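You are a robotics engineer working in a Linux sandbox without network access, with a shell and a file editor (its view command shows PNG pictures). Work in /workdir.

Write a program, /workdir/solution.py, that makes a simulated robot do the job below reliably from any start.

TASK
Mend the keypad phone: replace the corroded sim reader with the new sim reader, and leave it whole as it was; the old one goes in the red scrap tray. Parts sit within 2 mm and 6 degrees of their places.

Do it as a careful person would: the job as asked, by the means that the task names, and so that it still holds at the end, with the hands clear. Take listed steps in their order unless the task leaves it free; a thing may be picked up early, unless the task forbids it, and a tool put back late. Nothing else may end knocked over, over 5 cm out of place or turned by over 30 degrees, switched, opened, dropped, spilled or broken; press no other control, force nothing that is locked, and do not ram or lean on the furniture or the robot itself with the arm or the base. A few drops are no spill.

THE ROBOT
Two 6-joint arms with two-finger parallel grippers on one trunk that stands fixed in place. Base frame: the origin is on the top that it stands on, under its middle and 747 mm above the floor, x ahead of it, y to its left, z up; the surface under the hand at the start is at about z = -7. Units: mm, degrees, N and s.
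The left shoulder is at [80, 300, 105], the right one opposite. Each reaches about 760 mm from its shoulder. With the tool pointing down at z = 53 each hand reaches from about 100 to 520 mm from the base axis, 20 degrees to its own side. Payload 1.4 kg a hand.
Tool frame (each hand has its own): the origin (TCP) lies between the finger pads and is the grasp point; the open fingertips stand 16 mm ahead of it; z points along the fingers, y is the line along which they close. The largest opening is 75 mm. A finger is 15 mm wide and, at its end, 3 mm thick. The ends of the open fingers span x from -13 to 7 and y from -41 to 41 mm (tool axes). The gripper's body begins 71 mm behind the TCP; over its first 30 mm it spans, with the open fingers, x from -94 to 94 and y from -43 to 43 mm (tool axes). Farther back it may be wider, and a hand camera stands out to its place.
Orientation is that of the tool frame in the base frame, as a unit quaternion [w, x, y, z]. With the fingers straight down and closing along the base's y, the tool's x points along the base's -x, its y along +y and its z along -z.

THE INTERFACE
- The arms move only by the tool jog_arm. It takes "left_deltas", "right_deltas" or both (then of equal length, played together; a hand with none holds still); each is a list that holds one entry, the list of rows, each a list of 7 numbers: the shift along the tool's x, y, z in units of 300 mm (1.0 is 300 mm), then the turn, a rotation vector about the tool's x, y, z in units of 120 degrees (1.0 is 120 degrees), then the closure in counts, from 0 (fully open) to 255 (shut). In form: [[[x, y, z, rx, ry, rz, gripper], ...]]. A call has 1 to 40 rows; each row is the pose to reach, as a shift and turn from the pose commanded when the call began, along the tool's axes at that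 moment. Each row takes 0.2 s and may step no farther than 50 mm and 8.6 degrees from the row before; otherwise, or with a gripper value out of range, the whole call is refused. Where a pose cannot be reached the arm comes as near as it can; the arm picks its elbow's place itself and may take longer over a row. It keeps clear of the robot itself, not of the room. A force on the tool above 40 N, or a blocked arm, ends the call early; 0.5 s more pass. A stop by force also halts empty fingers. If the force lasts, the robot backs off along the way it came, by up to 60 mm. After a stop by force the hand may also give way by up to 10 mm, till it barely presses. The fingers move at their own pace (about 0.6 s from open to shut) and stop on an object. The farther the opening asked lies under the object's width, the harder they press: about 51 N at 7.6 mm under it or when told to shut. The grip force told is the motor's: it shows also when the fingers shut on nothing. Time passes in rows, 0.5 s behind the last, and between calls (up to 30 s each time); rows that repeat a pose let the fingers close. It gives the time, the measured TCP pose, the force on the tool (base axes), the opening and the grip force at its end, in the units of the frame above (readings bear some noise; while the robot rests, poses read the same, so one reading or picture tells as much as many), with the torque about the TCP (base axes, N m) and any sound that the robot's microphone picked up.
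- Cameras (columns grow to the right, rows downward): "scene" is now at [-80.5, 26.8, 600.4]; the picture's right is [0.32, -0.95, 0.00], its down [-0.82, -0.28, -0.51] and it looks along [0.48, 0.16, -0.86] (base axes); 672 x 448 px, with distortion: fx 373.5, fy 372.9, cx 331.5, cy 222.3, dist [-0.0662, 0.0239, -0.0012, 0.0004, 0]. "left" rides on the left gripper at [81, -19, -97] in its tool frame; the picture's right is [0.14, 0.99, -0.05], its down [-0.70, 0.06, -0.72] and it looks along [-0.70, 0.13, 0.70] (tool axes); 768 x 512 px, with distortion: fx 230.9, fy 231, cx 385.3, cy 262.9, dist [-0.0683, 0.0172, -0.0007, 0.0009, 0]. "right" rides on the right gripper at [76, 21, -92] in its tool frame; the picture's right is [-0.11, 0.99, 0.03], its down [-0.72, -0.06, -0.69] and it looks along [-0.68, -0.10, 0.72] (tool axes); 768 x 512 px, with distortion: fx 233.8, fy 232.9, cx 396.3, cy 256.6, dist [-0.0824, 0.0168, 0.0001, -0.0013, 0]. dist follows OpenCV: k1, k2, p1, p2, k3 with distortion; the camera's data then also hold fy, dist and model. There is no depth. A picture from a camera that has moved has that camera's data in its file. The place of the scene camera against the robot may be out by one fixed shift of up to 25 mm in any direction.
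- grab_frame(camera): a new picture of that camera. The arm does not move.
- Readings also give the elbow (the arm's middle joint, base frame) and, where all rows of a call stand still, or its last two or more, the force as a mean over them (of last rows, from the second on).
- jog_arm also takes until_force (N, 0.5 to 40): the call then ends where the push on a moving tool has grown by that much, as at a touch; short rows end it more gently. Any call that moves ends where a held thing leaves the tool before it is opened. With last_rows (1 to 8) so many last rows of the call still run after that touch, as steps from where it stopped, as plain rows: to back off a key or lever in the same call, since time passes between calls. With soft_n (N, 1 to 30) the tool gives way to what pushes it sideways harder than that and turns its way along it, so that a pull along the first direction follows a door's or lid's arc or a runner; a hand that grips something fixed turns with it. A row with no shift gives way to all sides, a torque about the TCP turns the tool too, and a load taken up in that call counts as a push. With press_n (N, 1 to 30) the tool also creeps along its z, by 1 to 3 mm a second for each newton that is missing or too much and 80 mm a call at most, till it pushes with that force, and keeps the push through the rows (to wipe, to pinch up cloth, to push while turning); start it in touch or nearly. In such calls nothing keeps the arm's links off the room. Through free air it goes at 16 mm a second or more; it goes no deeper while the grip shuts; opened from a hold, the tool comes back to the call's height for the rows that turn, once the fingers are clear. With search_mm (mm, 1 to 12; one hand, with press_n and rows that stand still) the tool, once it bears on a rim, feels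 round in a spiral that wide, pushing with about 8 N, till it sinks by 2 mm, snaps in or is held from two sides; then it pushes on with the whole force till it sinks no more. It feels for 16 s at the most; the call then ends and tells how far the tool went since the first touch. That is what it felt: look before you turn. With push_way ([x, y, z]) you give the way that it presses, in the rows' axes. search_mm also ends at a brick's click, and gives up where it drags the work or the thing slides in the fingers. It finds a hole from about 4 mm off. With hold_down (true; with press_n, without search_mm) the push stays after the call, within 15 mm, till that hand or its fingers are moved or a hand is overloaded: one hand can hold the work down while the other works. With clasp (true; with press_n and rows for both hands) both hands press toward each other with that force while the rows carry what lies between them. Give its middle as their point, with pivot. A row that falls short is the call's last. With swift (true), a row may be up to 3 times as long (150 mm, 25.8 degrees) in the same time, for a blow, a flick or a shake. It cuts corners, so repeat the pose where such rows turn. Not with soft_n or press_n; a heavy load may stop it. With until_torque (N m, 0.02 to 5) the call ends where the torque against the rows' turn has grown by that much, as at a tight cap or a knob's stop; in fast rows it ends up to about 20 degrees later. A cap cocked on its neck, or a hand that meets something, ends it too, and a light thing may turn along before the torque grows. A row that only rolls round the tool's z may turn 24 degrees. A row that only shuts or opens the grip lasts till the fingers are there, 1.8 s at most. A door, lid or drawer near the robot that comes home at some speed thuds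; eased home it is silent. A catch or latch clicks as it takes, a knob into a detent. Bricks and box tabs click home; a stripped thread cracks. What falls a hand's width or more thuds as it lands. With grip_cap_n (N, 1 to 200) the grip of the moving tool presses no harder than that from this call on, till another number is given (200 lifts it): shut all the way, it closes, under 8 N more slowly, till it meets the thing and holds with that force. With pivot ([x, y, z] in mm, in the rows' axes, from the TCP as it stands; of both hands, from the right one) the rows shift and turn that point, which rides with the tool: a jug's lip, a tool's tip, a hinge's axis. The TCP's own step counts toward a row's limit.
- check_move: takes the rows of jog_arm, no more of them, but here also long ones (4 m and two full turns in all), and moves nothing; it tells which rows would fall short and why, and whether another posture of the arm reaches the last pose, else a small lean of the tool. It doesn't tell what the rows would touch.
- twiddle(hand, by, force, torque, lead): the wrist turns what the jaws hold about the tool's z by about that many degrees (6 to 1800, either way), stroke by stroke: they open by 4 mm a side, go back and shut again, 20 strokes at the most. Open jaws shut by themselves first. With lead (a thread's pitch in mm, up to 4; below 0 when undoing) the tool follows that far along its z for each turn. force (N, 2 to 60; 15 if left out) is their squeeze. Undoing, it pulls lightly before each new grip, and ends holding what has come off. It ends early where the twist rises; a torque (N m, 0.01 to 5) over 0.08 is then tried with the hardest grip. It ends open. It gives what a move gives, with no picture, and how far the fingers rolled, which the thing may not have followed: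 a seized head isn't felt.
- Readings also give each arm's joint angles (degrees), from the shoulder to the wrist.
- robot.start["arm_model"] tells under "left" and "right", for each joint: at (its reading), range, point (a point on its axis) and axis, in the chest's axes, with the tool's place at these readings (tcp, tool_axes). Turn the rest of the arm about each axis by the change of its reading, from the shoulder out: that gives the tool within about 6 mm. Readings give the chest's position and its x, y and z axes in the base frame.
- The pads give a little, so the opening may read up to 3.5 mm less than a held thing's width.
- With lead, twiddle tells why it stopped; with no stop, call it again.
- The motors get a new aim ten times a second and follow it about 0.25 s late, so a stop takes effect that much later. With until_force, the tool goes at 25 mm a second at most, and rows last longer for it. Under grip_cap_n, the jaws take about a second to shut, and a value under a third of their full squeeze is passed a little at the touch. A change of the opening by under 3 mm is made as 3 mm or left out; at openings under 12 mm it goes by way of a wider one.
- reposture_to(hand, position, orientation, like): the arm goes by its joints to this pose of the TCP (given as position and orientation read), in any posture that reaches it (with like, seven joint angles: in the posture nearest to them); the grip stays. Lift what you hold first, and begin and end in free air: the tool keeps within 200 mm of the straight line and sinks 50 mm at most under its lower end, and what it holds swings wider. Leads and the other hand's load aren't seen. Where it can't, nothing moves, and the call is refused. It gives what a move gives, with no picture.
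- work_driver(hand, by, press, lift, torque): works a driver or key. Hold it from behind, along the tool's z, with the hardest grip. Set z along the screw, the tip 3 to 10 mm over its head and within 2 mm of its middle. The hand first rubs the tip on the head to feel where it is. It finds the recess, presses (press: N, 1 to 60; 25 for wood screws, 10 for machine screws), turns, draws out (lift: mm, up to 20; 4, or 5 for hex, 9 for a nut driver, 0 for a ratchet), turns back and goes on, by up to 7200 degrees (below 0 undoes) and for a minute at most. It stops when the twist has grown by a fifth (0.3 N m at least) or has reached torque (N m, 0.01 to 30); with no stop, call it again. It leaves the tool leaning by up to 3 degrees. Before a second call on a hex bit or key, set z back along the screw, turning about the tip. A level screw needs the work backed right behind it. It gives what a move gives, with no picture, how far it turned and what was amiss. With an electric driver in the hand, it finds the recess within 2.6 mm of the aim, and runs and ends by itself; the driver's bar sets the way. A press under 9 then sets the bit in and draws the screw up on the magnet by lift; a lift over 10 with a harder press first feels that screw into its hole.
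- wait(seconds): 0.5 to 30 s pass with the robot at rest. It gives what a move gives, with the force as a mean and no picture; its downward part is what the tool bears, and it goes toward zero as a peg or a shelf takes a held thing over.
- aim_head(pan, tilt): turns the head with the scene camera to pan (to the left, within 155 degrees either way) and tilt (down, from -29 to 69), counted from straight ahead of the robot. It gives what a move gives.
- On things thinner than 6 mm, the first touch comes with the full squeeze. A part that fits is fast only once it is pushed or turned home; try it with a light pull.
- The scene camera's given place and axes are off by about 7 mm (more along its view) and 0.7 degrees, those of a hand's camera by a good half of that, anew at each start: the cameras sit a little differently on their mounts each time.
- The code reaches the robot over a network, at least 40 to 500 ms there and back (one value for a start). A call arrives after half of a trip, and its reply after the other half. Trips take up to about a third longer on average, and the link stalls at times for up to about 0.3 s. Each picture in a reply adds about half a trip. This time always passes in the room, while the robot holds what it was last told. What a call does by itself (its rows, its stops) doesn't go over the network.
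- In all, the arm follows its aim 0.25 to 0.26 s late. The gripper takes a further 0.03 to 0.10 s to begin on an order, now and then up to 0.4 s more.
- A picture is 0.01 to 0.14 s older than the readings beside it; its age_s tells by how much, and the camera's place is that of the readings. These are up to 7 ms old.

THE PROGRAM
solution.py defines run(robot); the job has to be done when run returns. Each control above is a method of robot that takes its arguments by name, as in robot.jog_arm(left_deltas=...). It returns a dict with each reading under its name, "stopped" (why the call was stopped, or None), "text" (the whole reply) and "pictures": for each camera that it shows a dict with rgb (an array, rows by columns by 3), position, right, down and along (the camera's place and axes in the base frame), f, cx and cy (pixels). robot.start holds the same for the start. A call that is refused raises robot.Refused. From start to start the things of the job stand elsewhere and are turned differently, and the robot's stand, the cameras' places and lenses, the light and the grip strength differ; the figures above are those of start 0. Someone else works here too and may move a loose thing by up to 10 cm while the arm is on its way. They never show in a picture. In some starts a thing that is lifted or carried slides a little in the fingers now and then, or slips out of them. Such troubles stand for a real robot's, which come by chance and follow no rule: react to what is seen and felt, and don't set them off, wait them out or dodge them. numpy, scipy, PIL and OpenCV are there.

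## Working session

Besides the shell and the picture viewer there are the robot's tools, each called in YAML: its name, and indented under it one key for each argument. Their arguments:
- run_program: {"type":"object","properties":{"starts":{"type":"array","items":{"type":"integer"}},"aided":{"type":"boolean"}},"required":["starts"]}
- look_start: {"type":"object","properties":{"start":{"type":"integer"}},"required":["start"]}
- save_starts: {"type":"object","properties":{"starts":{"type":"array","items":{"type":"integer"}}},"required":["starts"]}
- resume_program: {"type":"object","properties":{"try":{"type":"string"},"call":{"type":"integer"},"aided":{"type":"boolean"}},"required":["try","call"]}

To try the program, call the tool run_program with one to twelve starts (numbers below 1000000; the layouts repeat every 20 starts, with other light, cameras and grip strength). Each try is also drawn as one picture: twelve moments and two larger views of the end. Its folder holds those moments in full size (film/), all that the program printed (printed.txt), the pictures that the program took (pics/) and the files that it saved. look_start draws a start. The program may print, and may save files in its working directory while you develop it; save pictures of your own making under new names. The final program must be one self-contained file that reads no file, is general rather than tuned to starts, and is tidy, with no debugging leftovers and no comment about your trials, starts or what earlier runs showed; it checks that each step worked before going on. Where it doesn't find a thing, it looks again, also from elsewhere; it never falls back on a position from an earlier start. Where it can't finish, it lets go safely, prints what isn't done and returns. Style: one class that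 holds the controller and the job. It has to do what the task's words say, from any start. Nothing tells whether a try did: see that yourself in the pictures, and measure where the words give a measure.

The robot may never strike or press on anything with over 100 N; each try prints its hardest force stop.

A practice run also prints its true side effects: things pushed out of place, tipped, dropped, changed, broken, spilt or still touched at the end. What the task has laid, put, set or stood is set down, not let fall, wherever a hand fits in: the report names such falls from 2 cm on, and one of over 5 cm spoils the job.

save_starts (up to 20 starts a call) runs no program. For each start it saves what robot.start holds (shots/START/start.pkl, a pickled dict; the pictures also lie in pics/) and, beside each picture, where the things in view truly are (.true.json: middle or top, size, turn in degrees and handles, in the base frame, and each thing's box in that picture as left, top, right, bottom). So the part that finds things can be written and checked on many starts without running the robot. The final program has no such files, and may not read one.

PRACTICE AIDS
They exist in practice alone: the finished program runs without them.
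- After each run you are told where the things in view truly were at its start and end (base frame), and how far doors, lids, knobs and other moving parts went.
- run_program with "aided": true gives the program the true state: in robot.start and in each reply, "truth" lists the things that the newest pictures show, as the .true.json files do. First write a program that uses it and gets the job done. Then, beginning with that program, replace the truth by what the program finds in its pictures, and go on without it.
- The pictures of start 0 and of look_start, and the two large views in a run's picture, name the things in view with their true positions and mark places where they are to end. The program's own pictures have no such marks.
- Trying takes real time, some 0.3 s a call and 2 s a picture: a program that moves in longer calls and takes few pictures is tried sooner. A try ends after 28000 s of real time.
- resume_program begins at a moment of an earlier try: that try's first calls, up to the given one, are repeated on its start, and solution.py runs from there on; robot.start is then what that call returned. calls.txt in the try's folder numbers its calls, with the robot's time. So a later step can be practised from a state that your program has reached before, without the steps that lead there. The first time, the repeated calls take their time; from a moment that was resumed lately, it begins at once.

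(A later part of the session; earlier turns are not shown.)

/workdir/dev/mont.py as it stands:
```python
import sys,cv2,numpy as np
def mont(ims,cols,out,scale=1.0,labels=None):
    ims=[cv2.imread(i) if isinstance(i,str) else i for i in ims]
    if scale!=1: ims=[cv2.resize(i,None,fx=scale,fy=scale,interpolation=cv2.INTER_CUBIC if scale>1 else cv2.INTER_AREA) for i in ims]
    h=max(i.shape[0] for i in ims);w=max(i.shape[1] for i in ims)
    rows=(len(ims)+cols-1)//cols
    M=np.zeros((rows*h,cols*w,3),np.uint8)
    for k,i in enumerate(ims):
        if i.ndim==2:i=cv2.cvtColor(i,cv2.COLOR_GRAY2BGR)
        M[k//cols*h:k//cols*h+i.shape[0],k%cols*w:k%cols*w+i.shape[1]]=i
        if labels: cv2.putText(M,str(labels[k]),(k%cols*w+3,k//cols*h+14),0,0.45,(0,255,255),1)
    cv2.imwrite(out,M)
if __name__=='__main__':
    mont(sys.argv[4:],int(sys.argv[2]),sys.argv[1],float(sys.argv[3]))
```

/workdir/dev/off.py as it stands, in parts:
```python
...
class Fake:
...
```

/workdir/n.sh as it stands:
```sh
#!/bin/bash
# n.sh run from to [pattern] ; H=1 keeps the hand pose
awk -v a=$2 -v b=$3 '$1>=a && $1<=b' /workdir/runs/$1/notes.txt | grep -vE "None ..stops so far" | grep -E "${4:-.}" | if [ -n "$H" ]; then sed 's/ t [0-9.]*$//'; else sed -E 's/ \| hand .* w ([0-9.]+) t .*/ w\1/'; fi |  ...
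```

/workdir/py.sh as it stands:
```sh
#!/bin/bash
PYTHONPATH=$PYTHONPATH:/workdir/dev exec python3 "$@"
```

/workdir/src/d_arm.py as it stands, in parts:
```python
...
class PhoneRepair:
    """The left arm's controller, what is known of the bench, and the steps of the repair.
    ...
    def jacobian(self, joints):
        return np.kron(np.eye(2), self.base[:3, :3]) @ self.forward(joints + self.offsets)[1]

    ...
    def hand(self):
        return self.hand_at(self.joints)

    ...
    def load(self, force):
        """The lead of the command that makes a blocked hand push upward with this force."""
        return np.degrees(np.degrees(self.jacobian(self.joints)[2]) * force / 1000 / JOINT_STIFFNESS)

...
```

View /workdir/v/a.png

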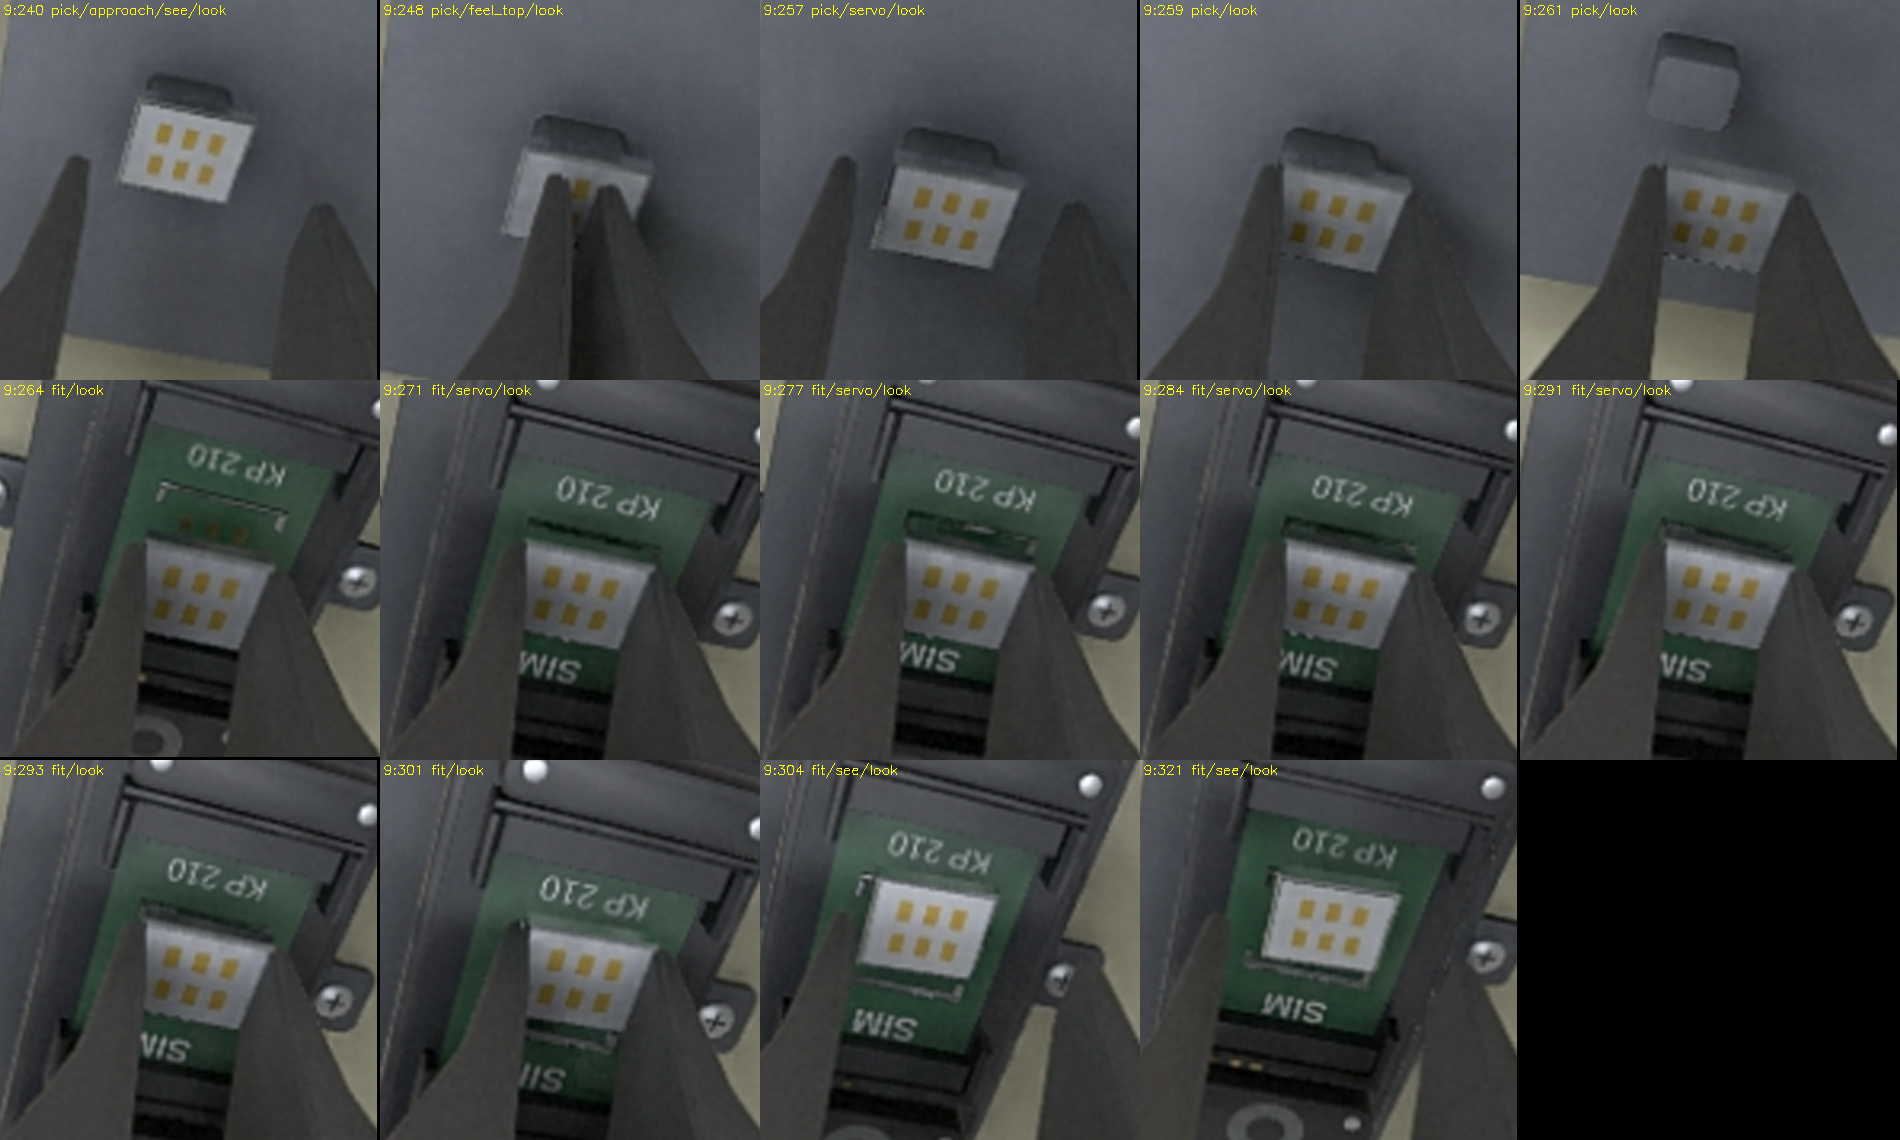

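```bash
cd /workdir && cat > dev/j2.py <<'EOF'
from off import *
pat=sys.argv[1]
for run in sys.argv[2:]:
    log=pickle.load(open(f'/workdir/runs/{run}/log.pkl','rb'))
    j=PhoneRepair(Fake(log[0][1]))
    idx=[i for i,(t,r) in enumerate(log) if 'state' in r]
    last=None
    for a,b in zip(idx,idx[1:]):
        tag,r=log[a]
        if r['call']!='jog_arm' or pat not in tag:continue
        s0=pickle.loads(r['state']);s1=pickle.loads(log[b][1]['state']);vars(j).update(s1)
        if last!=a-1:print('--',run,tag,'slack',s0['slack'][1:3],'droop',s0['droop'][1:3],'lag before',(s0['aim']-s0['readings']-s0['droop'])[1:3],'rate %.1f'%j.jacobian(j.joints)[2,1])
        last=a
        print(a,'moved',s1['readings']-s0['readings'],'lag',(s1['aim']-s1['readings']-s0['droop'])[1:4],'z %.1f'%j.hand[2,3],r['left_ft_force'],r['left_wrist_torque'])
EOF
./py.sh dev/j2.py sink 010_start9 010_start0
```

```text
-- 010_start9 pick/feel_top/sink slack [0.79 0.81] droop [0. 0.] lag before [-0.11  0.22] rate -7.1
30 moved [ 0.03  0.73 -0.06  0.08  0.08  0.01] lag [ 0.97  0.06 -0.08] z 37.4 [-3.7, 3.7, -1.0] [-0.05, 0.02, 0.01]
31 moved [ 0.    0.06  0.02 -0.05 -0.    0.09] lag [ 1.36 -0.02  0.05] z 37.0 [-4.3, 3.7, 0.9] [-0.01, 0.0, 0.02]
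32 moved [-0.05  0.08 -0.06  0.08 -0.02 -0.1 ] lag [ 1.73  0.06 -0.08] z 36.5 [-5.8, 6.7, 2.1] [-0.02, -0.06, 0.04]
-- 010_start9 park/sink slack [0.79 0.81] droop [-0.03 -0.25] lag before [0.63 0.39] rate -5.8
59 moved [-0.01  0.96 -0.08  0.07  0.01  0.  ] lag [ 1.25  0.08 -0.07] z 12.2 [-4.2, 2.2, 0.0] [-0.04, -0.02, 0.01]
60 moved [ 0.03  0.45 -0.01  0.03 -0.02 -0.  ] lag [ 1.25  0.01 -0.03] z 9.7 [-4.4, 2.0, -1.2] [0.01, 0.0, 0.05]
61 moved [ 0.1   0.67  0.04 -0.02  0.01  0.  ] lag [ 1.02 -0.02  0.02] z 5.8 [-2.9, 2.6, -0.1] [0.02, 0.02, 0.0]
62 moved [ 0.    0.27 -0.03  0.09 -0.    0.  ] lag [ 1.2   0.05 -0.09] z 4.3 [-3.3, 2.4, 1.5] [0.03, -0.01, 0.0]
63 moved [-0.11  0.03 -0.03  0.03 -0.   -0.  ] lag [ 1.62  0.04 -0.04] z 4.2 [-3.6, 2.8, 1.9] [0.02, -0.06, 0.04]
-- 010_start9 pick/feel_top/sink slack [0.79 0.81] droop [-0.74 -0.25] lag before [-0.1  -0.01] rate -7.0
79 moved [-0.09  0.13 -0.09  0.08 -0.    0.  ] lag [ 1.61  0.09 -0.08] z 39.9 [-3.9, 4.2, -2.8] [-0.04, -0.03, -0.01]
-- 010_start9 pick/feel_top/sink slack [0.79 0.81] droop [-0.07  0.18] lag before [-0.04  0.12] rate -7.0
129 moved [ 0.12  0.27 -0.11  0.11  0.09  0.  ] lag [ 1.39  0.11 -0.11] z 40.8 [-1.5, 2.3, 0.4] [-0.01, 0.0, 0.01]
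130 moved [ 0.08  0.6   0.03  0.03  0.01 -0.01] lag [ 1.23  0.08 -0.14] z 36.6 [-3.2, 3.8, -0.5] [-0.01, 0.01, 0.0]
131 moved [-0.05  0.19 -0.01 -0.01 -0.02  0.  ] lag [ 1.5   0.12 -0.13] z 35.3 [-2.9, 4.0, 0.7] [0.02, -0.05, 0.01]
132 moved [ 0.01 -0.    0.04 -0.06 -0.01  0.01] lag [ 1.95  0.07 -0.08] z 35.3 [0.9, -0.3, 2.9] [0.05, -0.01, -0.02]
-- 010_start9 park/sink slack [0.79 0.81] droop [-0.77  0.12] lag before [1.   0.02] rate -5.6
168 moved [-0.09  0.3   0.03  0.03 -0.01  0.1 ] lag [ 1.93 -0.03 -0.03] z 13.0 [0.0, 1.6, 1.3] [0.0, 0.02, 0.01]
-- 010_start9 pick/feel_top/sink slack [0.79 0.81] droop [0.13 0.12] lag before [0.28 0.03] rate -7.0
184 moved [ 0.08  0.81 -0.08  0.12  0.11 -0.  ] lag [ 0.85  0.08 -0.12] z 33.7 [-4.9, 4.9, 0.8] [-0.04, -0.05, 0.01]
185 moved [ 0.02 -0.03  0.07 -0.11 -0.01  0.  ] lag [ 1.33 -0.01 -0.01] z 33.7 [-1.2, 1.5, 1.5] [0.0, -0.02, 0.04]
186 moved [-0.01  0.6  -0.09  0.11  0.01 -0.  ] lag [ 1.18  0.15 -0.23] z 29.8 [-3.6, 3.5, -0.6] [0.02, -0.08, 0.01]
187 moved [-0.    0.02 -0.01 -0.02  0.    0.  ] lag [ 1.61  0.09 -0.1 ] z 29.7 [-2.4, 2.6, 0.4] [0.03, -0.06, -0.02]
-- 010_start9 scrap/sink slack [0.79 0.81] droop [-0.02  0.13] lag before [0.03 0.56] rate -10.2
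229 moved [-0.    0.03  0.14 -0.03 -0.    0.  ] lag [ 1.93 -0.14  0.03] z 23.2 [0.4, -0.1, 3.4] [0.03, 0.01, 0.01]
-- 010_start9 pick/feel_top/sink slack [0.79 0.81] droop [-0.16  0.13] lag before [ 0.01 -0.02] rate -3.9
246 moved [ 0.04  1.07  0.    0.04  0.04 -0.01] lag [ 1.13 -0.   -0.04] z 18.8 [-0.7, 1.2, 1.6] [0.03, 0.0, -0.03]
247 moved [ 0.1   0.02  0.01 -0.01  0.1   0.  ] lag [ 1.56 -0.01  0.01] z 18.6 [-1.6, 2.5, 3.5] [0.07, -0.02, -0.06]
-- 010_start9 fit/sink slack [0.79 0.81] droop [-0.51  0.12] lag before [-0.19  0.05] rate -6.9
292 moved [ 0.11  0.09 -0.05  0.05  0.09  0.01] lag [ 1.63  0.05 -0.05] z 39.1 [-1.9, 1.7, 0.2] [0.05, 0.0, 0.01]
-- 010_start9 fit/sink slack [0.79 0.81] droop [-0.62 -0.01] lag before [-0.01  0.02] rate -7.0
311 moved [ 0.04  0.06  0.02 -0.05 -0.02  0.09] lag [ 1.6  -0.02  0.05] z 36.1 [-1.9, 2.7, -0.5] [0.02, -0.03, -0.01]
-- 010_start9 pick/feel_top/sink slack [0.79 0.81] droop [ 0.08 -0.01] lag before [0.09 0.  ] rate -5.6
334 moved [ 0.05  0.76 -0.03  0.    0.02  0.1 ] lag [ 1.03  0.03 -0.  ] z 9.3 [-0.9, 1.6, 1.2] [0.05, 0.02, -0.02]
335 moved [-0.03  0.72 -0.02  0.07  0.02  0.  ] lag [ 0.77  0.02 -0.07] z 5.3 [-0.7, 1.9, 0.6] [0.0, 0.01, 0.0]
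336 moved [ 0.06  0.13 -0.02  0.06 -0.03 -0.01] lag [ 1.09  0.02 -0.06] z 4.5 [-2.3, 4.4, 1.3] [-0.03, -0.03, 0.01]
337 moved [ 0.01 -0.01  0.04 -0.05 -0.01  0.01] lag [ 1.55 -0.04  0.05] z 4.5 [-1.2, 2.1, 3.3] [0.06, -0.07, 0.01]
-- 010_start9 fit/sink slack [0.79 0.81] droop [ 1.37 -0.19] lag before [0.09 0.02] rate -7.0
379 moved [-0.04  0.43 -0.46  0.42 -0.02 -0.  ] lag [ 1.37  0.46 -0.42] z 34.6 [-6.1, 6.0, 4.8] [0.12, -0.23, 0.02]
380 moved [-0.05  0.02  0.   -0.01  0.03 -0.  ] lag [ 1.8   0.46 -0.41] z 34.4 [-4.9, 5.3, 5.7] [0.19, -0.22, 0.02]
-- 010_start9 fit/sink slack [0.79 0.81] droop [-0.03 -0.19] lag before [ 0.   -0.01] rate -6.9
412 moved [-0.12  0.11  0.11  0.01  0.01 -0.  ] lag [ 1.75 -0.11 -0.01] z 32.9 [0.3, -0.6, 0.2] [0.02, 0.03, 0.04]
-- 010_start9 fit/sink slack [0.79 0.81] droop [-0.04 -0.19] lag before [ 0.07 -0.01] rate -7.0
446 moved [-0.02  0.04  0.03 -0.1   0.01 -0.  ] lag [ 1.78 -0.03  0.1 ] z 34.1 [0.0, 0.1, 1.3] [0.0, -0.01, 0.0]
-- 010_start9 fit/sink slack [0.79 0.81] droop [-0.09 -0.21] lag before [-0.01 -0.05] rate -7.0
466 moved [ 0.07  0.05  0.44 -0.52  0.01 -0.01] lag [ 1.65 -0.44  0.52] z 38.8 [1.8, -1.4, 2.7] [0.08, 0.04, -0.01]
-- 010_start9 pick/feel_top/sink slack [1.25 0.77] droop [0.04 0.  ] lag before [ 0.07 -0.04] rate -5.7
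489 moved [ 0.19  0.81 -0.01 -0.12  0.1   0.  ] lag [1.51 0.01 0.12] z 11.2 [-0.2, 0.9, 1.8] [0.05, 0.01, -0.02]
490 moved [ 0.09  0.02 -0.02  0.04 -0.   -0.01] lag [1.94 0.02 0.08] z 11.1 [-3.0, 3.0, 4.1] [0.02, -0.05, -0.03]
491 moved [-0.01  0.04 -0.03  0.05  0.01  0.01] lag [2.35 0.03 0.08] z 10.9 [-5.0, 4.3, 4.7] [0.05, -0.09, -0.02]
-- 010_start9 fit/sink slack [1.25 0.77] droop [ 0.09 -0.06] lag before [ 0.03 -0.09] rate -7.1
560 moved [ 0.17  0.43 -0.06  0.12 -0.13  0.  ] lag [ 1.9   0.06 -0.12] z 31.0 [-2.0, 1.2, 4.0] [-0.1, 0.06, -0.01]
561 moved [-0.01  0.01 -0.   -0.01  0.    0.  ] lag [2.34 0.   0.01] z 30.9 [-1.0, 0.8, 3.4] [-0.07, 0.04, -0.04]
-- 010_start9 fit/sink slack [1.25 0.77] droop [ 0.06 -0.12] lag before [-0.01  0.01] rate -7.1
581 moved [ 0.05  0.52 -0.11 -0.03  0.08  0.01] lag [1.66 0.11 0.03] z 38.8 [-2.6, 2.1, 1.1] [0.01, 0.05, 0.01]
582 moved [ 0.02  0.13 -0.02 -0.04  0.09  0.01] lag [1.99 0.06 0.04] z 37.9 [-5.8, 5.5, 1.9] [-0.01, -0.01, -0.01]
583 moved [ 0.01  0.04 -0.03  0.01 -0.01 -0.  ] lag [ 2.4   0.09 -0.01] z 37.7 [-5.1, 5.8, 1.8] [0.01, -0.08, 0.02]
-- 010_start0 pick/feel_top/sink slack [0.72 1.  ] droop [-0.3  0. ] lag before [-0.01 -0.01] rate -5.2
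37 moved [ 0.1   0.67 -0.06  0.07  0.1  -0.01] lag [ 1.2   0.06 -0.07] z 39.4 [-3.8, 1.6, -0.7] [-0.01, 0.0, 0.03]
38 moved [-0.01  0.04  0.07 -0.06  0.01  0.01] lag [ 1.61 -0.07  0.06] z 39.2 [-2.3, 1.5, 0.1] [-0.01, 0.01, 0.02]
-- 010_start0 park/sink slack [0.72 1.  ] droop [0.28 0.03] lag before [-0.07  0.23] rate -5.6
64 moved [-0.01  1.35  0.01  0.05  0.1  -0.01] lag [ 0.74 -0.01 -0.05] z 9.1 [-2.2, 2.4, 1.0] [0.03, 0.01, -0.01]
65 moved [-0.02  0.39  0.    0.01 -0.09 -0.  ] lag [ 0.8  -0.01 -0.01] z 6.9 [-1.4, 3.3, 2.1] [-0.02, -0.02, 0.0]
66 moved [ 0.    0.01  0.   -0.01  0.    0.  ] lag [ 1.23 -0.02  0.01] z 6.8 [-2.9, 3.7, 1.7] [-0.01, -0.09, -0.02]
67 moved [-0.05  0.2  -0.11  0.09 -0.03  0.  ] lag [ 1.49  0.1  -0.09] z 5.8 [-3.0, 5.0, 3.1] [-0.1, -0.14, 0.03]
-- 010_start0 pick/feel_top/sink slack [0.72 1.  ] droop [-0.05  0.03] lag before [-0.04  0.02] rate -5.1
80 moved [-0.01  0.86 -0.01  0.03  0.   -0.  ] lag [ 1.03  0.01 -0.03] z 37.5 [-3.8, 1.7, 1.0] [-0.03, 0.0, -0.03]
81 moved [-0.   0.5  0.   0.   0.  -0. ] lag [ 0.98 -0.   -0.  ] z 35.0 [-2.0, 1.4, -0.2] [0.01, 0.03, -0.04]
82 moved [-0.04  0.11 -0.03  0.06 -0.07 -0.1 ] lag [ 1.32  0.03 -0.06] z 34.4 [-4.0, 3.1, 1.6] [-0.01, -0.08, 0.0]
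83 moved [ 0.02  0.01  0.   -0.    0.09  0.1 ] lag [ 1.76 -0.    0.  ] z 34.4 [-4.8, 4.1, 2.6] [0.01, -0.1, -0.02]
-- 010_start0 park/sink slack [0.72 1.  ] droop [ 0.19 -0.  ] lag before [-0.15 -0.4 ] rate -3.6
103 moved [-0.09  1.49 -0.    0.01  0.07 -0.11] lag [ 1.26  0.   -0.01] z 0.3 [-2.5, 4.6, 4.0] [-0.09, 0.08, 0.02]
104 moved [-0.21  0.36 -0.24  0.19 -0.28 -0.2 ] lag [ 1.35  0.24 -0.19] z -0.2 [-1.7, 3.3, 5.1] [-0.05, 0.12, 0.03]
105 moved [-0.09  0.45 -0.37  0.38 -0.12 -0.1 ] lag [ 1.35  0.54 -0.41] z -0.3 [-1.8, 2.0, 5.0] [-0.07, -0.02, 0.02]
106 moved [ 0.    0.1  -0.07  0.03 -0.   -0.01] lag [ 1.69  0.6  -0.45] z -0.4 [-1.0, 4.9, 7.6] [-0.16, -0.16, 0.02]
-- 010_start0 pick/feel_top/sink slack [0.72 1.  ] droop [-0.1 -0. ] lag before [-0.    0.02] rate -5.1
120 moved [-0.    0.87 -0.04  0.09 -0.    0.  ] lag [ 1.02  0.04 -0.09] z 32.3 [-3.4, 2.3, -0.3] [0.03, 0.01, 0.0]
121 moved [ 0.01 -0.01  0.03 -0.06 -0.   -0.  ] lag [ 1.48 -0.03  0.06] z 32.3 [-0.9, 0.0, 1.1] [0.03, 0.06, 0.0]
-- 010_start0 pick/feel_top/sink slack [0.72 1.  ] droop [-0.23 -0.  ] lag before [0.03 0.04] rate -5.1
178 moved [ 0.09  0.56  0.01 -0.04  0.01 -0.1 ] lag [ 1.3  -0.01  0.04] z 34.3 [-2.8, 1.7, 0.4] [0.01, 0.0, -0.02]
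179 moved [ 0.03  0.57  0.    0.02 -0.02  0.  ] lag [ 1.18 -0.   -0.02] z 31.4 [-3.2, 2.3, -0.2] [0.01, -0.02, 0.02]
180 moved [-0.16  0.39  0.    0.01 -0.07 -0.01] lag [ 1.23 -0.   -0.01] z 29.4 [-2.9, 1.8, -0.4] [0.01, 0.0, -0.01]
181 moved [-0.01  0.05  0.02 -0.02  0.01  0.  ] lag [ 1.63 -0.02  0.02] z 29.2 [-3.4, 2.2, 1.4] [0.02, -0.08, 0.06]
-- 010_start0 scrap/sink slack [0.72 1.  ] droop [ 0.26 -0.  ] lag before [-0.48  0.06] rate -7.8
208 moved [-0.05  1.27  0.    0.02  0.02 -0.01] lag [ 0.86 -0.   -0.02] z 9.3 [-2.5, 3.9, 0.7] [-0.02, 0.03, 0.0]
209 moved [ 0.05  0.02 -0.01 -0.03  0.08  0.01] lag [1.28 0.01 0.03] z 9.1 [-0.4, 0.7, 1.2] [0.01, 0.03, 0.0]
210 moved [-0.06  0.45 -0.02  0.02 -0.08 -0.  ] lag [ 1.29  0.01 -0.02] z 5.6 [-1.4, 1.5, 1.7] [0.04, 0.09, 0.0]
211 moved [ 0.    0.35 -0.21  0.22 -0.   -0.  ] lag [ 1.38  0.2  -0.22] z 3.5 [-6.8, 8.2, 1.0] [-0.02, -0.05, 0.02]
212 moved [ 0.04  0.02  0.01  0.   -0.02  0.  ] lag [ 1.81  0.14 -0.08] z 3.4 [-6.6, 8.5, 2.1] [-0.04, -0.05, 0.05]
-- 010_start0 pick/feel_top/sink slack [0.72 1.  ] droop [ 0. -0.] lag before [-0.19  0.02] rate -3.3
231 moved [ 0.04  0.71 -0.05  0.04 -0.03  0.  ] lag [ 1.51  0.05 -0.04] z 17.2 [-3.2, 1.4, 2.4] [0.05, -0.05, -0.02]
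-- 010_start0 fit/sink slack [0.72 1.  ] droop [0.29 0.27] lag before [ 0.01 -0.01] rate -5.0
269 moved [ 0.09  1.11  0.01  0.    0.01 -0.  ] lag [ 0.67 -0.01 -0.  ] z 35.6 [-2.1, 1.8, 1.4] [-0.01, 0.02, -0.03]
270 moved [-0.05  0.53  0.01 -0.02 -0.02  0.01] lag [ 0.59 -0.01  0.02] z 33.0 [-3.0, 1.3, 1.3] [0.02, -0.04, -0.02]
271 moved [-0.03  0.53 -0.    0.07  0.02 -0.1 ] lag [ 0.51  0.   -0.07] z 30.4 [-2.6, 1.8, -0.2] [0.03, -0.02, 0.01]
272 moved [ 0.01  0.18 -0.03 -0.01 -0.01  0.  ] lag [ 0.78  0.03 -0.03] z 29.6 [-1.6, 0.3, 1.1] [0.0, -0.02, 0.0]
-- 010_start0 fit/sink slack [0.72 1.  ] droop [0.14 0.38] lag before [-0.01  0.01] rate -5.0
289 moved [-0.02  1.18  0.02  0.03  0.01 -0.01] lag [ 0.66 -0.02 -0.03] z 30.4 [-2.4, 2.2, -0.2] [0.0, -0.01, 0.02]
290 moved [-0.1   0.07  0.    0.02 -0.1  -0.  ] lag [ 1.03 -0.01 -0.02] z 30.0 [-3.3, 1.7, 1.3] [-0.01, -0.05, 0.04]
291 moved [ 0.09  0.01  0.   -0.01  0.01  0.  ] lag [ 1.47 -0.01  0.01] z 29.9 [-3.8, 2.7, 2.7] [-0.01, -0.02, 0.01]
292 moved [ 0.03  0.11 -0.1   0.09 -0.02  0.  ] lag [ 1.81  0.09 -0.09] z 29.5 [-4.0, 2.6, 3.4] [-0.01, -0.1, 0.02]
-- 010_start0 pick/feel_top/sink slack [0.72 1.  ] droop [-0.11  0.38] lag before [0.01 0.  ] rate -3.6
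312 moved [ 0.01  1.29 -0.01  0.   -0.01  0.  ] lag [ 0.91  0.01 -0.  ] z 8.0 [-1.3, 0.7, 1.6] [0.05, 0.04, -0.01]
313 moved [ 0.02  0.78  0.    0.02 -0.02 -0.  ] lag [ 0.58 -0.   -0.02] z 5.2 [-1.0, 0.7, 1.6] [0.1, 0.02, 0.03]
314 moved [ 0.01  0.39  0.    0.02  0.09 -0.  ] lag [ 0.64 -0.   -0.02] z 3.8 [-1.2, 1.2, 1.8] [0.01, 0.02, 0.02]
315 moved [-0.    0.07 -0.03  0.01 -0.   -0.  ] lag [ 1.02  0.03 -0.01] z 3.5 [-1.2, 2.9, 3.8] [0.0, -0.06, 0.0]
316 moved [-0.03  0.01  0.01 -0.   -0.07 -0.  ] lag [ 1.47 -0.01  0.  ] z 3.5 [-1.1, 1.5, 4.5] [0.0, -0.03, 0.04]
317 moved [ 0.01  0.12 -0.09  0.08 -0.01  0.  ] lag [ 1.79  0.09 -0.08] z 3.3 [-1.4, 5.0, 6.5] [-0.07, -0.04, 0.07]
-- 010_start0 fit/sink slack [0.72 1.  ] droop [-0.69  0.32] lag before [ 0. -0.] rate -5.0
355 moved [ 0.01  0.18 -0.01  0.01 -0.01  0.  ] lag [ 1.9   0.01 -0.01] z 34.0 [-1.4, 0.8, 1.6] [0.03, 0.03, 0.03]
-- 010_start0 fit/sink slack [0.72 1.  ] droop [-0.09  0.32] lag before [-0.15 -0.  ] rate -5.0
391 moved [-0.02  0.48  0.    0.22  0.01 -0.  ] lag [ 1.53 -0.   -0.22] z 32.4 [-2.9, 2.1, 1.2] [0.07, 0.06, -0.01]
-- 010_start0 fit/sink slack [0.72 1.  ] droop [-0.42  0.32] lag before [ 0.02 -0.03] rate -5.0
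419 moved [-0.06  0.5  -0.   -0.    0.04 -0.01] lag [1.59 0.   0.  ] z 33.0 [-1.1, 0.7, 0.8] [-0.03, 0.03, -0.03]
-- 010_start0 fit/sink slack [0.72 1.  ] droop [0.21 0.17] lag before [0.09 0.02] rate -5.1
440 moved [ 0.    0.81 -0.02 -0.03 -0.    0.  ] lag [0.99 0.02 0.03] z 38.1 [-0.5, 0.9, 1.1] [-0.01, -0.02, 0.04]
441 moved [ 0.16  0.46 -0.    0.03  0.12 -0.01] lag [ 0.98  0.   -0.03] z 35.8 [-2.0, 1.3, 3.3] [-0.01, -0.08, -0.01]
442 moved [-0.01  0.01  0.01  0.    0.01 -0.  ] lag [ 1.42 -0.01 -0.  ] z 35.7 [-3.3, 1.4, 2.9] [0.03, -0.05, -0.02]
443 moved [ 0.04  0.11 -0.08  0.12 -0.02  0.  ] lag [ 1.76  0.08 -0.12] z 35.5 [-4.5, 2.6, 3.8] [0.02, -0.12, 0.01]
-- 010_start0 pick/feel_top/sink slack [0.72 1.  ] droop [0.1  0.17] lag before [0.01 0.03] rate -5.6
464 moved [-0.    0.8   0.02  0.02  0.   -0.  ] lag [ 0.95 -0.02 -0.02] z 9.6 [-0.4, 2.3, 1.2] [0.05, 0.04, 0.03]
465 moved [0.07 0.01 0.01 0.01 0.02 0.1 ] lag [ 1.39 -0.01 -0.01] z 9.5 [-0.6, 1.7, 2.5] [0.06, 0.04, 0.0]
466 moved [-0.06  0.06 -0.02  0.01 -0.03 -0.1 ] lag [ 1.78  0.01 -0.01] z 9.2 [-2.3, 4.0, 3.7] [0.0, -0.04, 0.0]
-- 010_start0 fit/sink slack [0.72 1.  ] droop [-0.47  0.11] lag before [-0.02  0.  ] rate -5.2
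513 moved [ 0.03  0.62  0.01 -0.01 -0.01  0.  ] lag [ 1.44 -0.01  0.01] z 32.3 [-1.9, 2.0, 0.2] [0.01, 0.03, 0.01]
514 moved [-0.01  0.48 -0.02 -0.01  0.01 -0.  ] lag [1.4  0.02 0.01] z 29.7 [-2.2, 1.8, 1.1] [0.04, 0.12, 0.01]
515 moved [ 0.02 -0.    0.01  0.01 -0.01  0.  ] lag [ 1.86 -0.01 -0.01] z 29.7 [-4.0, 3.0, 1.4] [0.01, -0.04, 0.0]
-- 010_start0 fit/sink slack [0.72 1.  ] droop [-0.47  0.08] lag before [ 0.   -0.06] rate -5.2
530 moved [ 0.01  0.39 -0.03 -0.02 -0.01  0.  ] lag [1.48 0.03 0.02] z 40.8 [-0.8, -0.7, 1.6] [0.04, 0.01, 0.04]
```

```bash
cd /workdir && for r in 010_start6 010_start3; do echo == $r; ./n.sh $r 0 9999 | grep -vE '^[0-9]+ (phone |held |fingers|cal |press )' | cut -c1-170; done
```

```text
== 010_start6
8 phone? 0.58 0.65 0.96 1.00 [224.33 226.85 -5.02 0.02 0.05 2.30] w75.00
8 phone? 0.35 0.32 0.69 0.71 [185.26 225.53 -5.01 0.03 -0.02 2.77] w75.00
8 phone? 0.31 0.37 0.72 0.67 [263.39 230.02 -5.01 0.02 0.00 2.38] w75.00
26 kin [7.50 11.59 -2.07 -0.13 0.04 0.22 -0.30 0.40 -0.89 2.07 1.34 1.29 -3.37] 0.58 w75.00
30 see cover 0.56 0.56 [-0.47 -0.07 36.64 0.20 -0.46 -0.05] [-0.47 -0.07 0.07 0.20 -0.46 -0.05] w60.50
37 top cover 1.18 [-0.60 -0.24 1.18 -0.33 0.45 -0.12] w4.70
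43 servo [-0.75 0.48 -0.78 0.14 0.09 0.15] w58.50
44 grip cover 46.58 7 w46.30
50 ! pick/pull None ['heard: pop']
50 pulled 18 w46.30
59 parked 6.59 [-130.27 -96.67 12.25 2.13 0.67 -0.34] w46.30
62 see cover 0.98 0.90 [-130.50 -96.12 11.79 -0.10 0.45 -0.46] [-0.23 0.54 -0.46 -2.23 -0.21 -0.11] w60.30
66 see battery 0.90 0.90 [-12.75 -0.02 35.40 -0.00 0.12 0.03] [0.10 -0.02 -0.02 -0.00 0.12 0.03] w45.20
76 top battery 0.83 [0.53 -0.96 0.83 -0.07 -0.29 -0.22] w5.50
84 servo [0.15 0.57 -0.22 0.19 0.39 0.15] w43.60
85 grip battery 31.50 3.50 w30.80
90 ! pick/pull None ['heard: pop']
91 pulled 18 w30.80
101 parked 9.17 [-101.47 -266.12 5.51 1.25 -0.19 -0.31] w30.80
104 see battery 0.88 0.88 [-102.76 -266.64 6.57 0.15 1.76 -0.55] [-1.29 -0.52 1.06 -1.09 1.96 -0.22] w45.80
108 see old reader 0.90 0.90 [-13.01 0.04 30.22 -0.06 -0.14 0.17] [0.03 0.04 -0.03 -0.06 -0.14 0.17] w32.80
118 top old reader 0.60 [0.41 -0.74 0.60 0.17 0.47 0.02] w4.00
129 servo [-0.19 0.42 0.11 -0.06 -0.12 -0.00] w30.20
130 grip old reader 18.36 1.50 w17.70
133 ! pick/pull stopped in row 2 (left hand): the held thing left the tool; the commanded pose is now the measured one ['stopped in row 2 (left hand): the held thing left
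133 TROUBLE old reader the old reader slipped out of the fingers w0.00
142 see old reader 0.69 0.69 [-13.77 -0.20 30.86 -0.34 -3.60 0.31] [0.40 0.08 -0.02 -0.14 0.40 0.02] w32.00
153 top old reader 0.08 [-0.94 0.86 0.08 0.64 4.16 0.09] w3.90
163 servo [-0.16 -0.33 0.22 0.19 0.56 -0.24] w29.90
164 grip old reader 18.36 1.50 w17.60
166 ! pick/pull stopped in row 2 (left hand): the held thing left the tool; the commanded pose is now the measured one ['stopped in row 2 (left hand): the held thing left
166 TROUBLE old reader the old reader slipped out of the fingers w0.50
175 see old reader 0.63 0.63 [-14.45 0.35 31.03 -0.46 -4.66 -0.16] [-0.16 0.42 -0.07 0.10 0.34 -0.59] w32.10
186 top old reader -0.06 [-0.46 1.03 -0.06 1.09 5.56 -0.36] w3.40
196 servo [-0.54 0.19 0.02 -0.06 -0.21 0.06] w30.40
197 grip old reader 18.36 1.50 w17.70
202 pulled 15 w17.70
208 tray [11.86 -189.95 0.00 0.00 0.00 0.00] [17.33 -194.41 0.00 0.00 0.00 0.00] w17.70
216 scrapped 18.76 w17.70
219 recognise old reader [0.99 0.99 0.67 0.49 0.46 0.37] [6.20 -177.67 5.73 -0.35 -0.24 -2.26] w32.80
224 recognise new reader [0.48 0.32 0.17 0.17 0.00 0.00] [-7.11 -188.57 34.05 -1.10 0.35 -92.01] w32.80
227 recognise new reader [0.67 0.46 0.43 0.37 0.29 0.00] [3.05 -177.73 7.52 0.27 -0.04 -2.07] w32.80
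230 see new reader 0.65 0.00 [7.33 -177.02 6.05 -0.87 0.12 -1.84] [4.28 0.71 -1.47 -1.14 0.19 0.23] w32.80
233 recognise new reader [0.54 0.35 0.25 0.18 0.00 0.00] [-8.81 -180.28 33.43 -0.34 0.03 -91.92] w32.80
237 recognise new reader [0.35 0.34 0.32 0.32 0.28 0.27] [239.90 -210.93 36.60 2.17 -1.32 -89.72] w32.80
240 recognise new reader [0.68 0.52 0.48 0.47 0.47 0.00] [3.05 -175.98 9.00 0.65 0.31 -1.39] w32.80
243 see new reader 0.65 0.00 [7.34 -177.58 5.35 -0.39 -0.82 -2.22] [4.29 -1.60 -3.64 -1.06 -1.11 -0.83] w32.80
246 recognise new reader [0.49 0.29 0.28 0.24 0.00 0.00] [-13.26 -179.66 32.77 -3.51 4.05 -91.57] w32.80
250 recognise new reader [0.81 0.67 0.50 0.47 0.44 0.35] [-15.77 -3.18 27.96 -1.57 -1.56 -1.79] w32.80
250 TROUBLE new reader the new reader can't be made out w32.80
254 see new reader 0.62 0.62 [-12.98 0.04 26.24 -2.54 -3.47 -1.74] [2.79 3.22 -1.72 -0.99 -1.89 0.06] w32.80
263 top new reader 0.99 [-0.65 -0.19 0.99 2.44 3.66 0.11] w3.60
293 servo [0.75 -0.66 1.75 0.19 1.13 -0.43] w30.60
294 grip new reader 18.36 1.90 w23.40
323 servo [0.91 2.30 1.37 1.12 0.44 -0.12] w29.50
324 grip new reader 18.36 1.30 w22.90
353 servo [0.95 2.71 0.80 1.24 0.70 -0.18] w29.80
354 grip new reader 18.36 0.70 w22.90
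383 servo [0.88 1.87 0.06 0.72 -0.35 -0.21] w28.60
384 grip new reader 18.36 0.10 w23.10
385 TROUBLE new reader the fingers got no hold of the new reader w29.00
389 see new reader 0.58 0.58 [-13.56 -0.00 26.99 -1.06 -2.10 -0.46] [-0.58 -0.05 0.75 1.46 1.38 1.29] w32.80
403 top new reader 0.13 [2.32 0.16 0.13 1.10 1.61 -0.24] w21.20
433 servo [2.25 -4.67 1.93 -0.17 1.85 0.04] w30.80
434 grip new reader 18.36 1.90 w29.50
463 servo [2.27 -4.41 1.35 -0.57 1.30 0.06] w30.60
464 grip new reader 18.36 1.30 w25.50
493 servo [2.16 -0.08 0.79 0.61 1.10 0.04] w29.50
494 grip new reader 18.36 0.70 w25.40
523 servo [2.17 -0.08 -0.01 0.16 0.13 -0.16] w29.60
524 ! pick/set_opening stopped in row 1 (left hand): the force on the tool passed its limit at 40 N (the readings are from after the stop); the commanded pose is now the 
524 grip new reader 18.36 0.10 w25.10
525 TROUBLE new reader the fingers got no hold of the new reader w30.00
== 010_start3
8 phone? 0.59 0.87 1.00 1.00 [227.09 4.29 -5.03 0.07 0.13 -7.09] w74.90
8 phone? 0.46 0.68 0.02 0.96 [488.14 -84.78 -5.00 -0.04 -0.01 -41.07] w74.90
8 phone? 0.37 0.46 0.87 0.71 [188.55 9.08 -5.00 0.05 -0.02 -7.03] w74.90
26 kin [-17.68 -6.90 5.43 0.70 -0.41 -1.05 0.90 0.03 1.35 -2.75 2.51 -1.01 -1.24] 1.58 w74.90
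30 see cover 0.67 0.67 [-0.30 -0.06 37.41 0.07 -0.17 -0.05] [-0.30 -0.06 0.03 0.07 -0.17 -0.05] w61.90
40 top cover 4.13 [0.38 -0.49 4.13 -0.73 -0.52 -0.31] w4.40
49 servo [0.81 -0.97 0.37 -0.07 -0.27 0.10] w59.80
50 grip cover 47.60 7 w47.10
58 ! pick/pull None ['heard: pop']
58 pulled 24 w47.10
71 parked 11.37 [-74.90 112.35 8.11 2.58 2.94 0.10] w47.10
74 see cover 0.89 0.89 [-73.74 113.15 6.23 1.25 0.44 0.18] [1.17 0.80 -1.88 -1.32 -2.50 0.05] w61.10
78 see battery 0.91 0.91 [-13.17 -0.08 36.35 0.28 0.06 0.11] [-0.04 -0.08 0.16 0.28 0.06 0.11] w46.00
89 top battery 2.99 [-0.81 0.09 2.99 -0.40 -0.22 -0.04] w4.40
96 servo [-0.10 0.31 -0.21 0.30 -0.05 -0.06] w44.20
97 grip battery 32.20 3.50 w31.50
101 ! pick/pull stopped in row 2 (left hand): the held thing left the tool; the commanded pose is now the measured one ['stopped in row 2 (left hand): the held thing left
101 TROUBLE battery the battery slipped out of the fingers w11.70
110 see battery 0.91 0.91 [-13.39 -0.09 36.67 0.46 0.25 0.31] [0.00 -0.21 0.03 -0.53 0.07 -0.57] w46.80
118 top battery 0.51 [0.45 0.74 0.51 -0.21 -0.18 -0.02] w3.60
130 servo [0.48 0.10 -0.16 0.44 0.43 -0.01] w43.70
131 grip battery 32.20 3.50 w31.50
137 ! pick/pull None ['heard: pop']
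137 pulled 18 w31.50
145 parked 8.32 [-120.34 -86.64 6.36 1.03 -0.05 0.29] w31.50
148 see battery 0.95 0.95 [-121.23 -87.76 7.41 0.63 1.84 0.10] [-0.90 -1.11 1.05 -0.41 1.89 -0.18] w46.50
152 see old reader 1.00 1.00 [-13.33 0.04 30.88 0.01 -0.26 0.24] [0.01 0.04 -0.03 0.01 -0.26 0.24] w33.00
162 top old reader 0.80 [0.23 -0.03 0.80 0.26 -0.06 -0.12] w4.20
174 servo [-0.57 -0.37 -0.07 -0.38 0.77 0.02] w31.20
175 grip old reader 18.76 1.50 w18.20
178 pulled 9 w18.20
184 tray [11.79 -184.67 0.00 0.00 0.00 0.00] [17.00 -187.00 0.00 0.00 0.00 0.00] w18.20
189 scrapped 12.80 w18.20
192 recognise old reader [1.00 1.00 0.66 0.46 0.44 0.40] [11.79 -176.19 8.53 -1.13 -0.12 5.53] w33.00
197 recognise new reader [0.57 0.54 0.53 0.36 0.00 0.00] [-1.70 -157.58 36.00 -0.89 -0.45 -84.59] w33.00
197 TROUBLE new reader the new reader is out of reach w33.00
198 TROUBLE new reader the new reader is out of reach w33.00
199 TROUBLE new reader the new reader is out of reach w33.00
```

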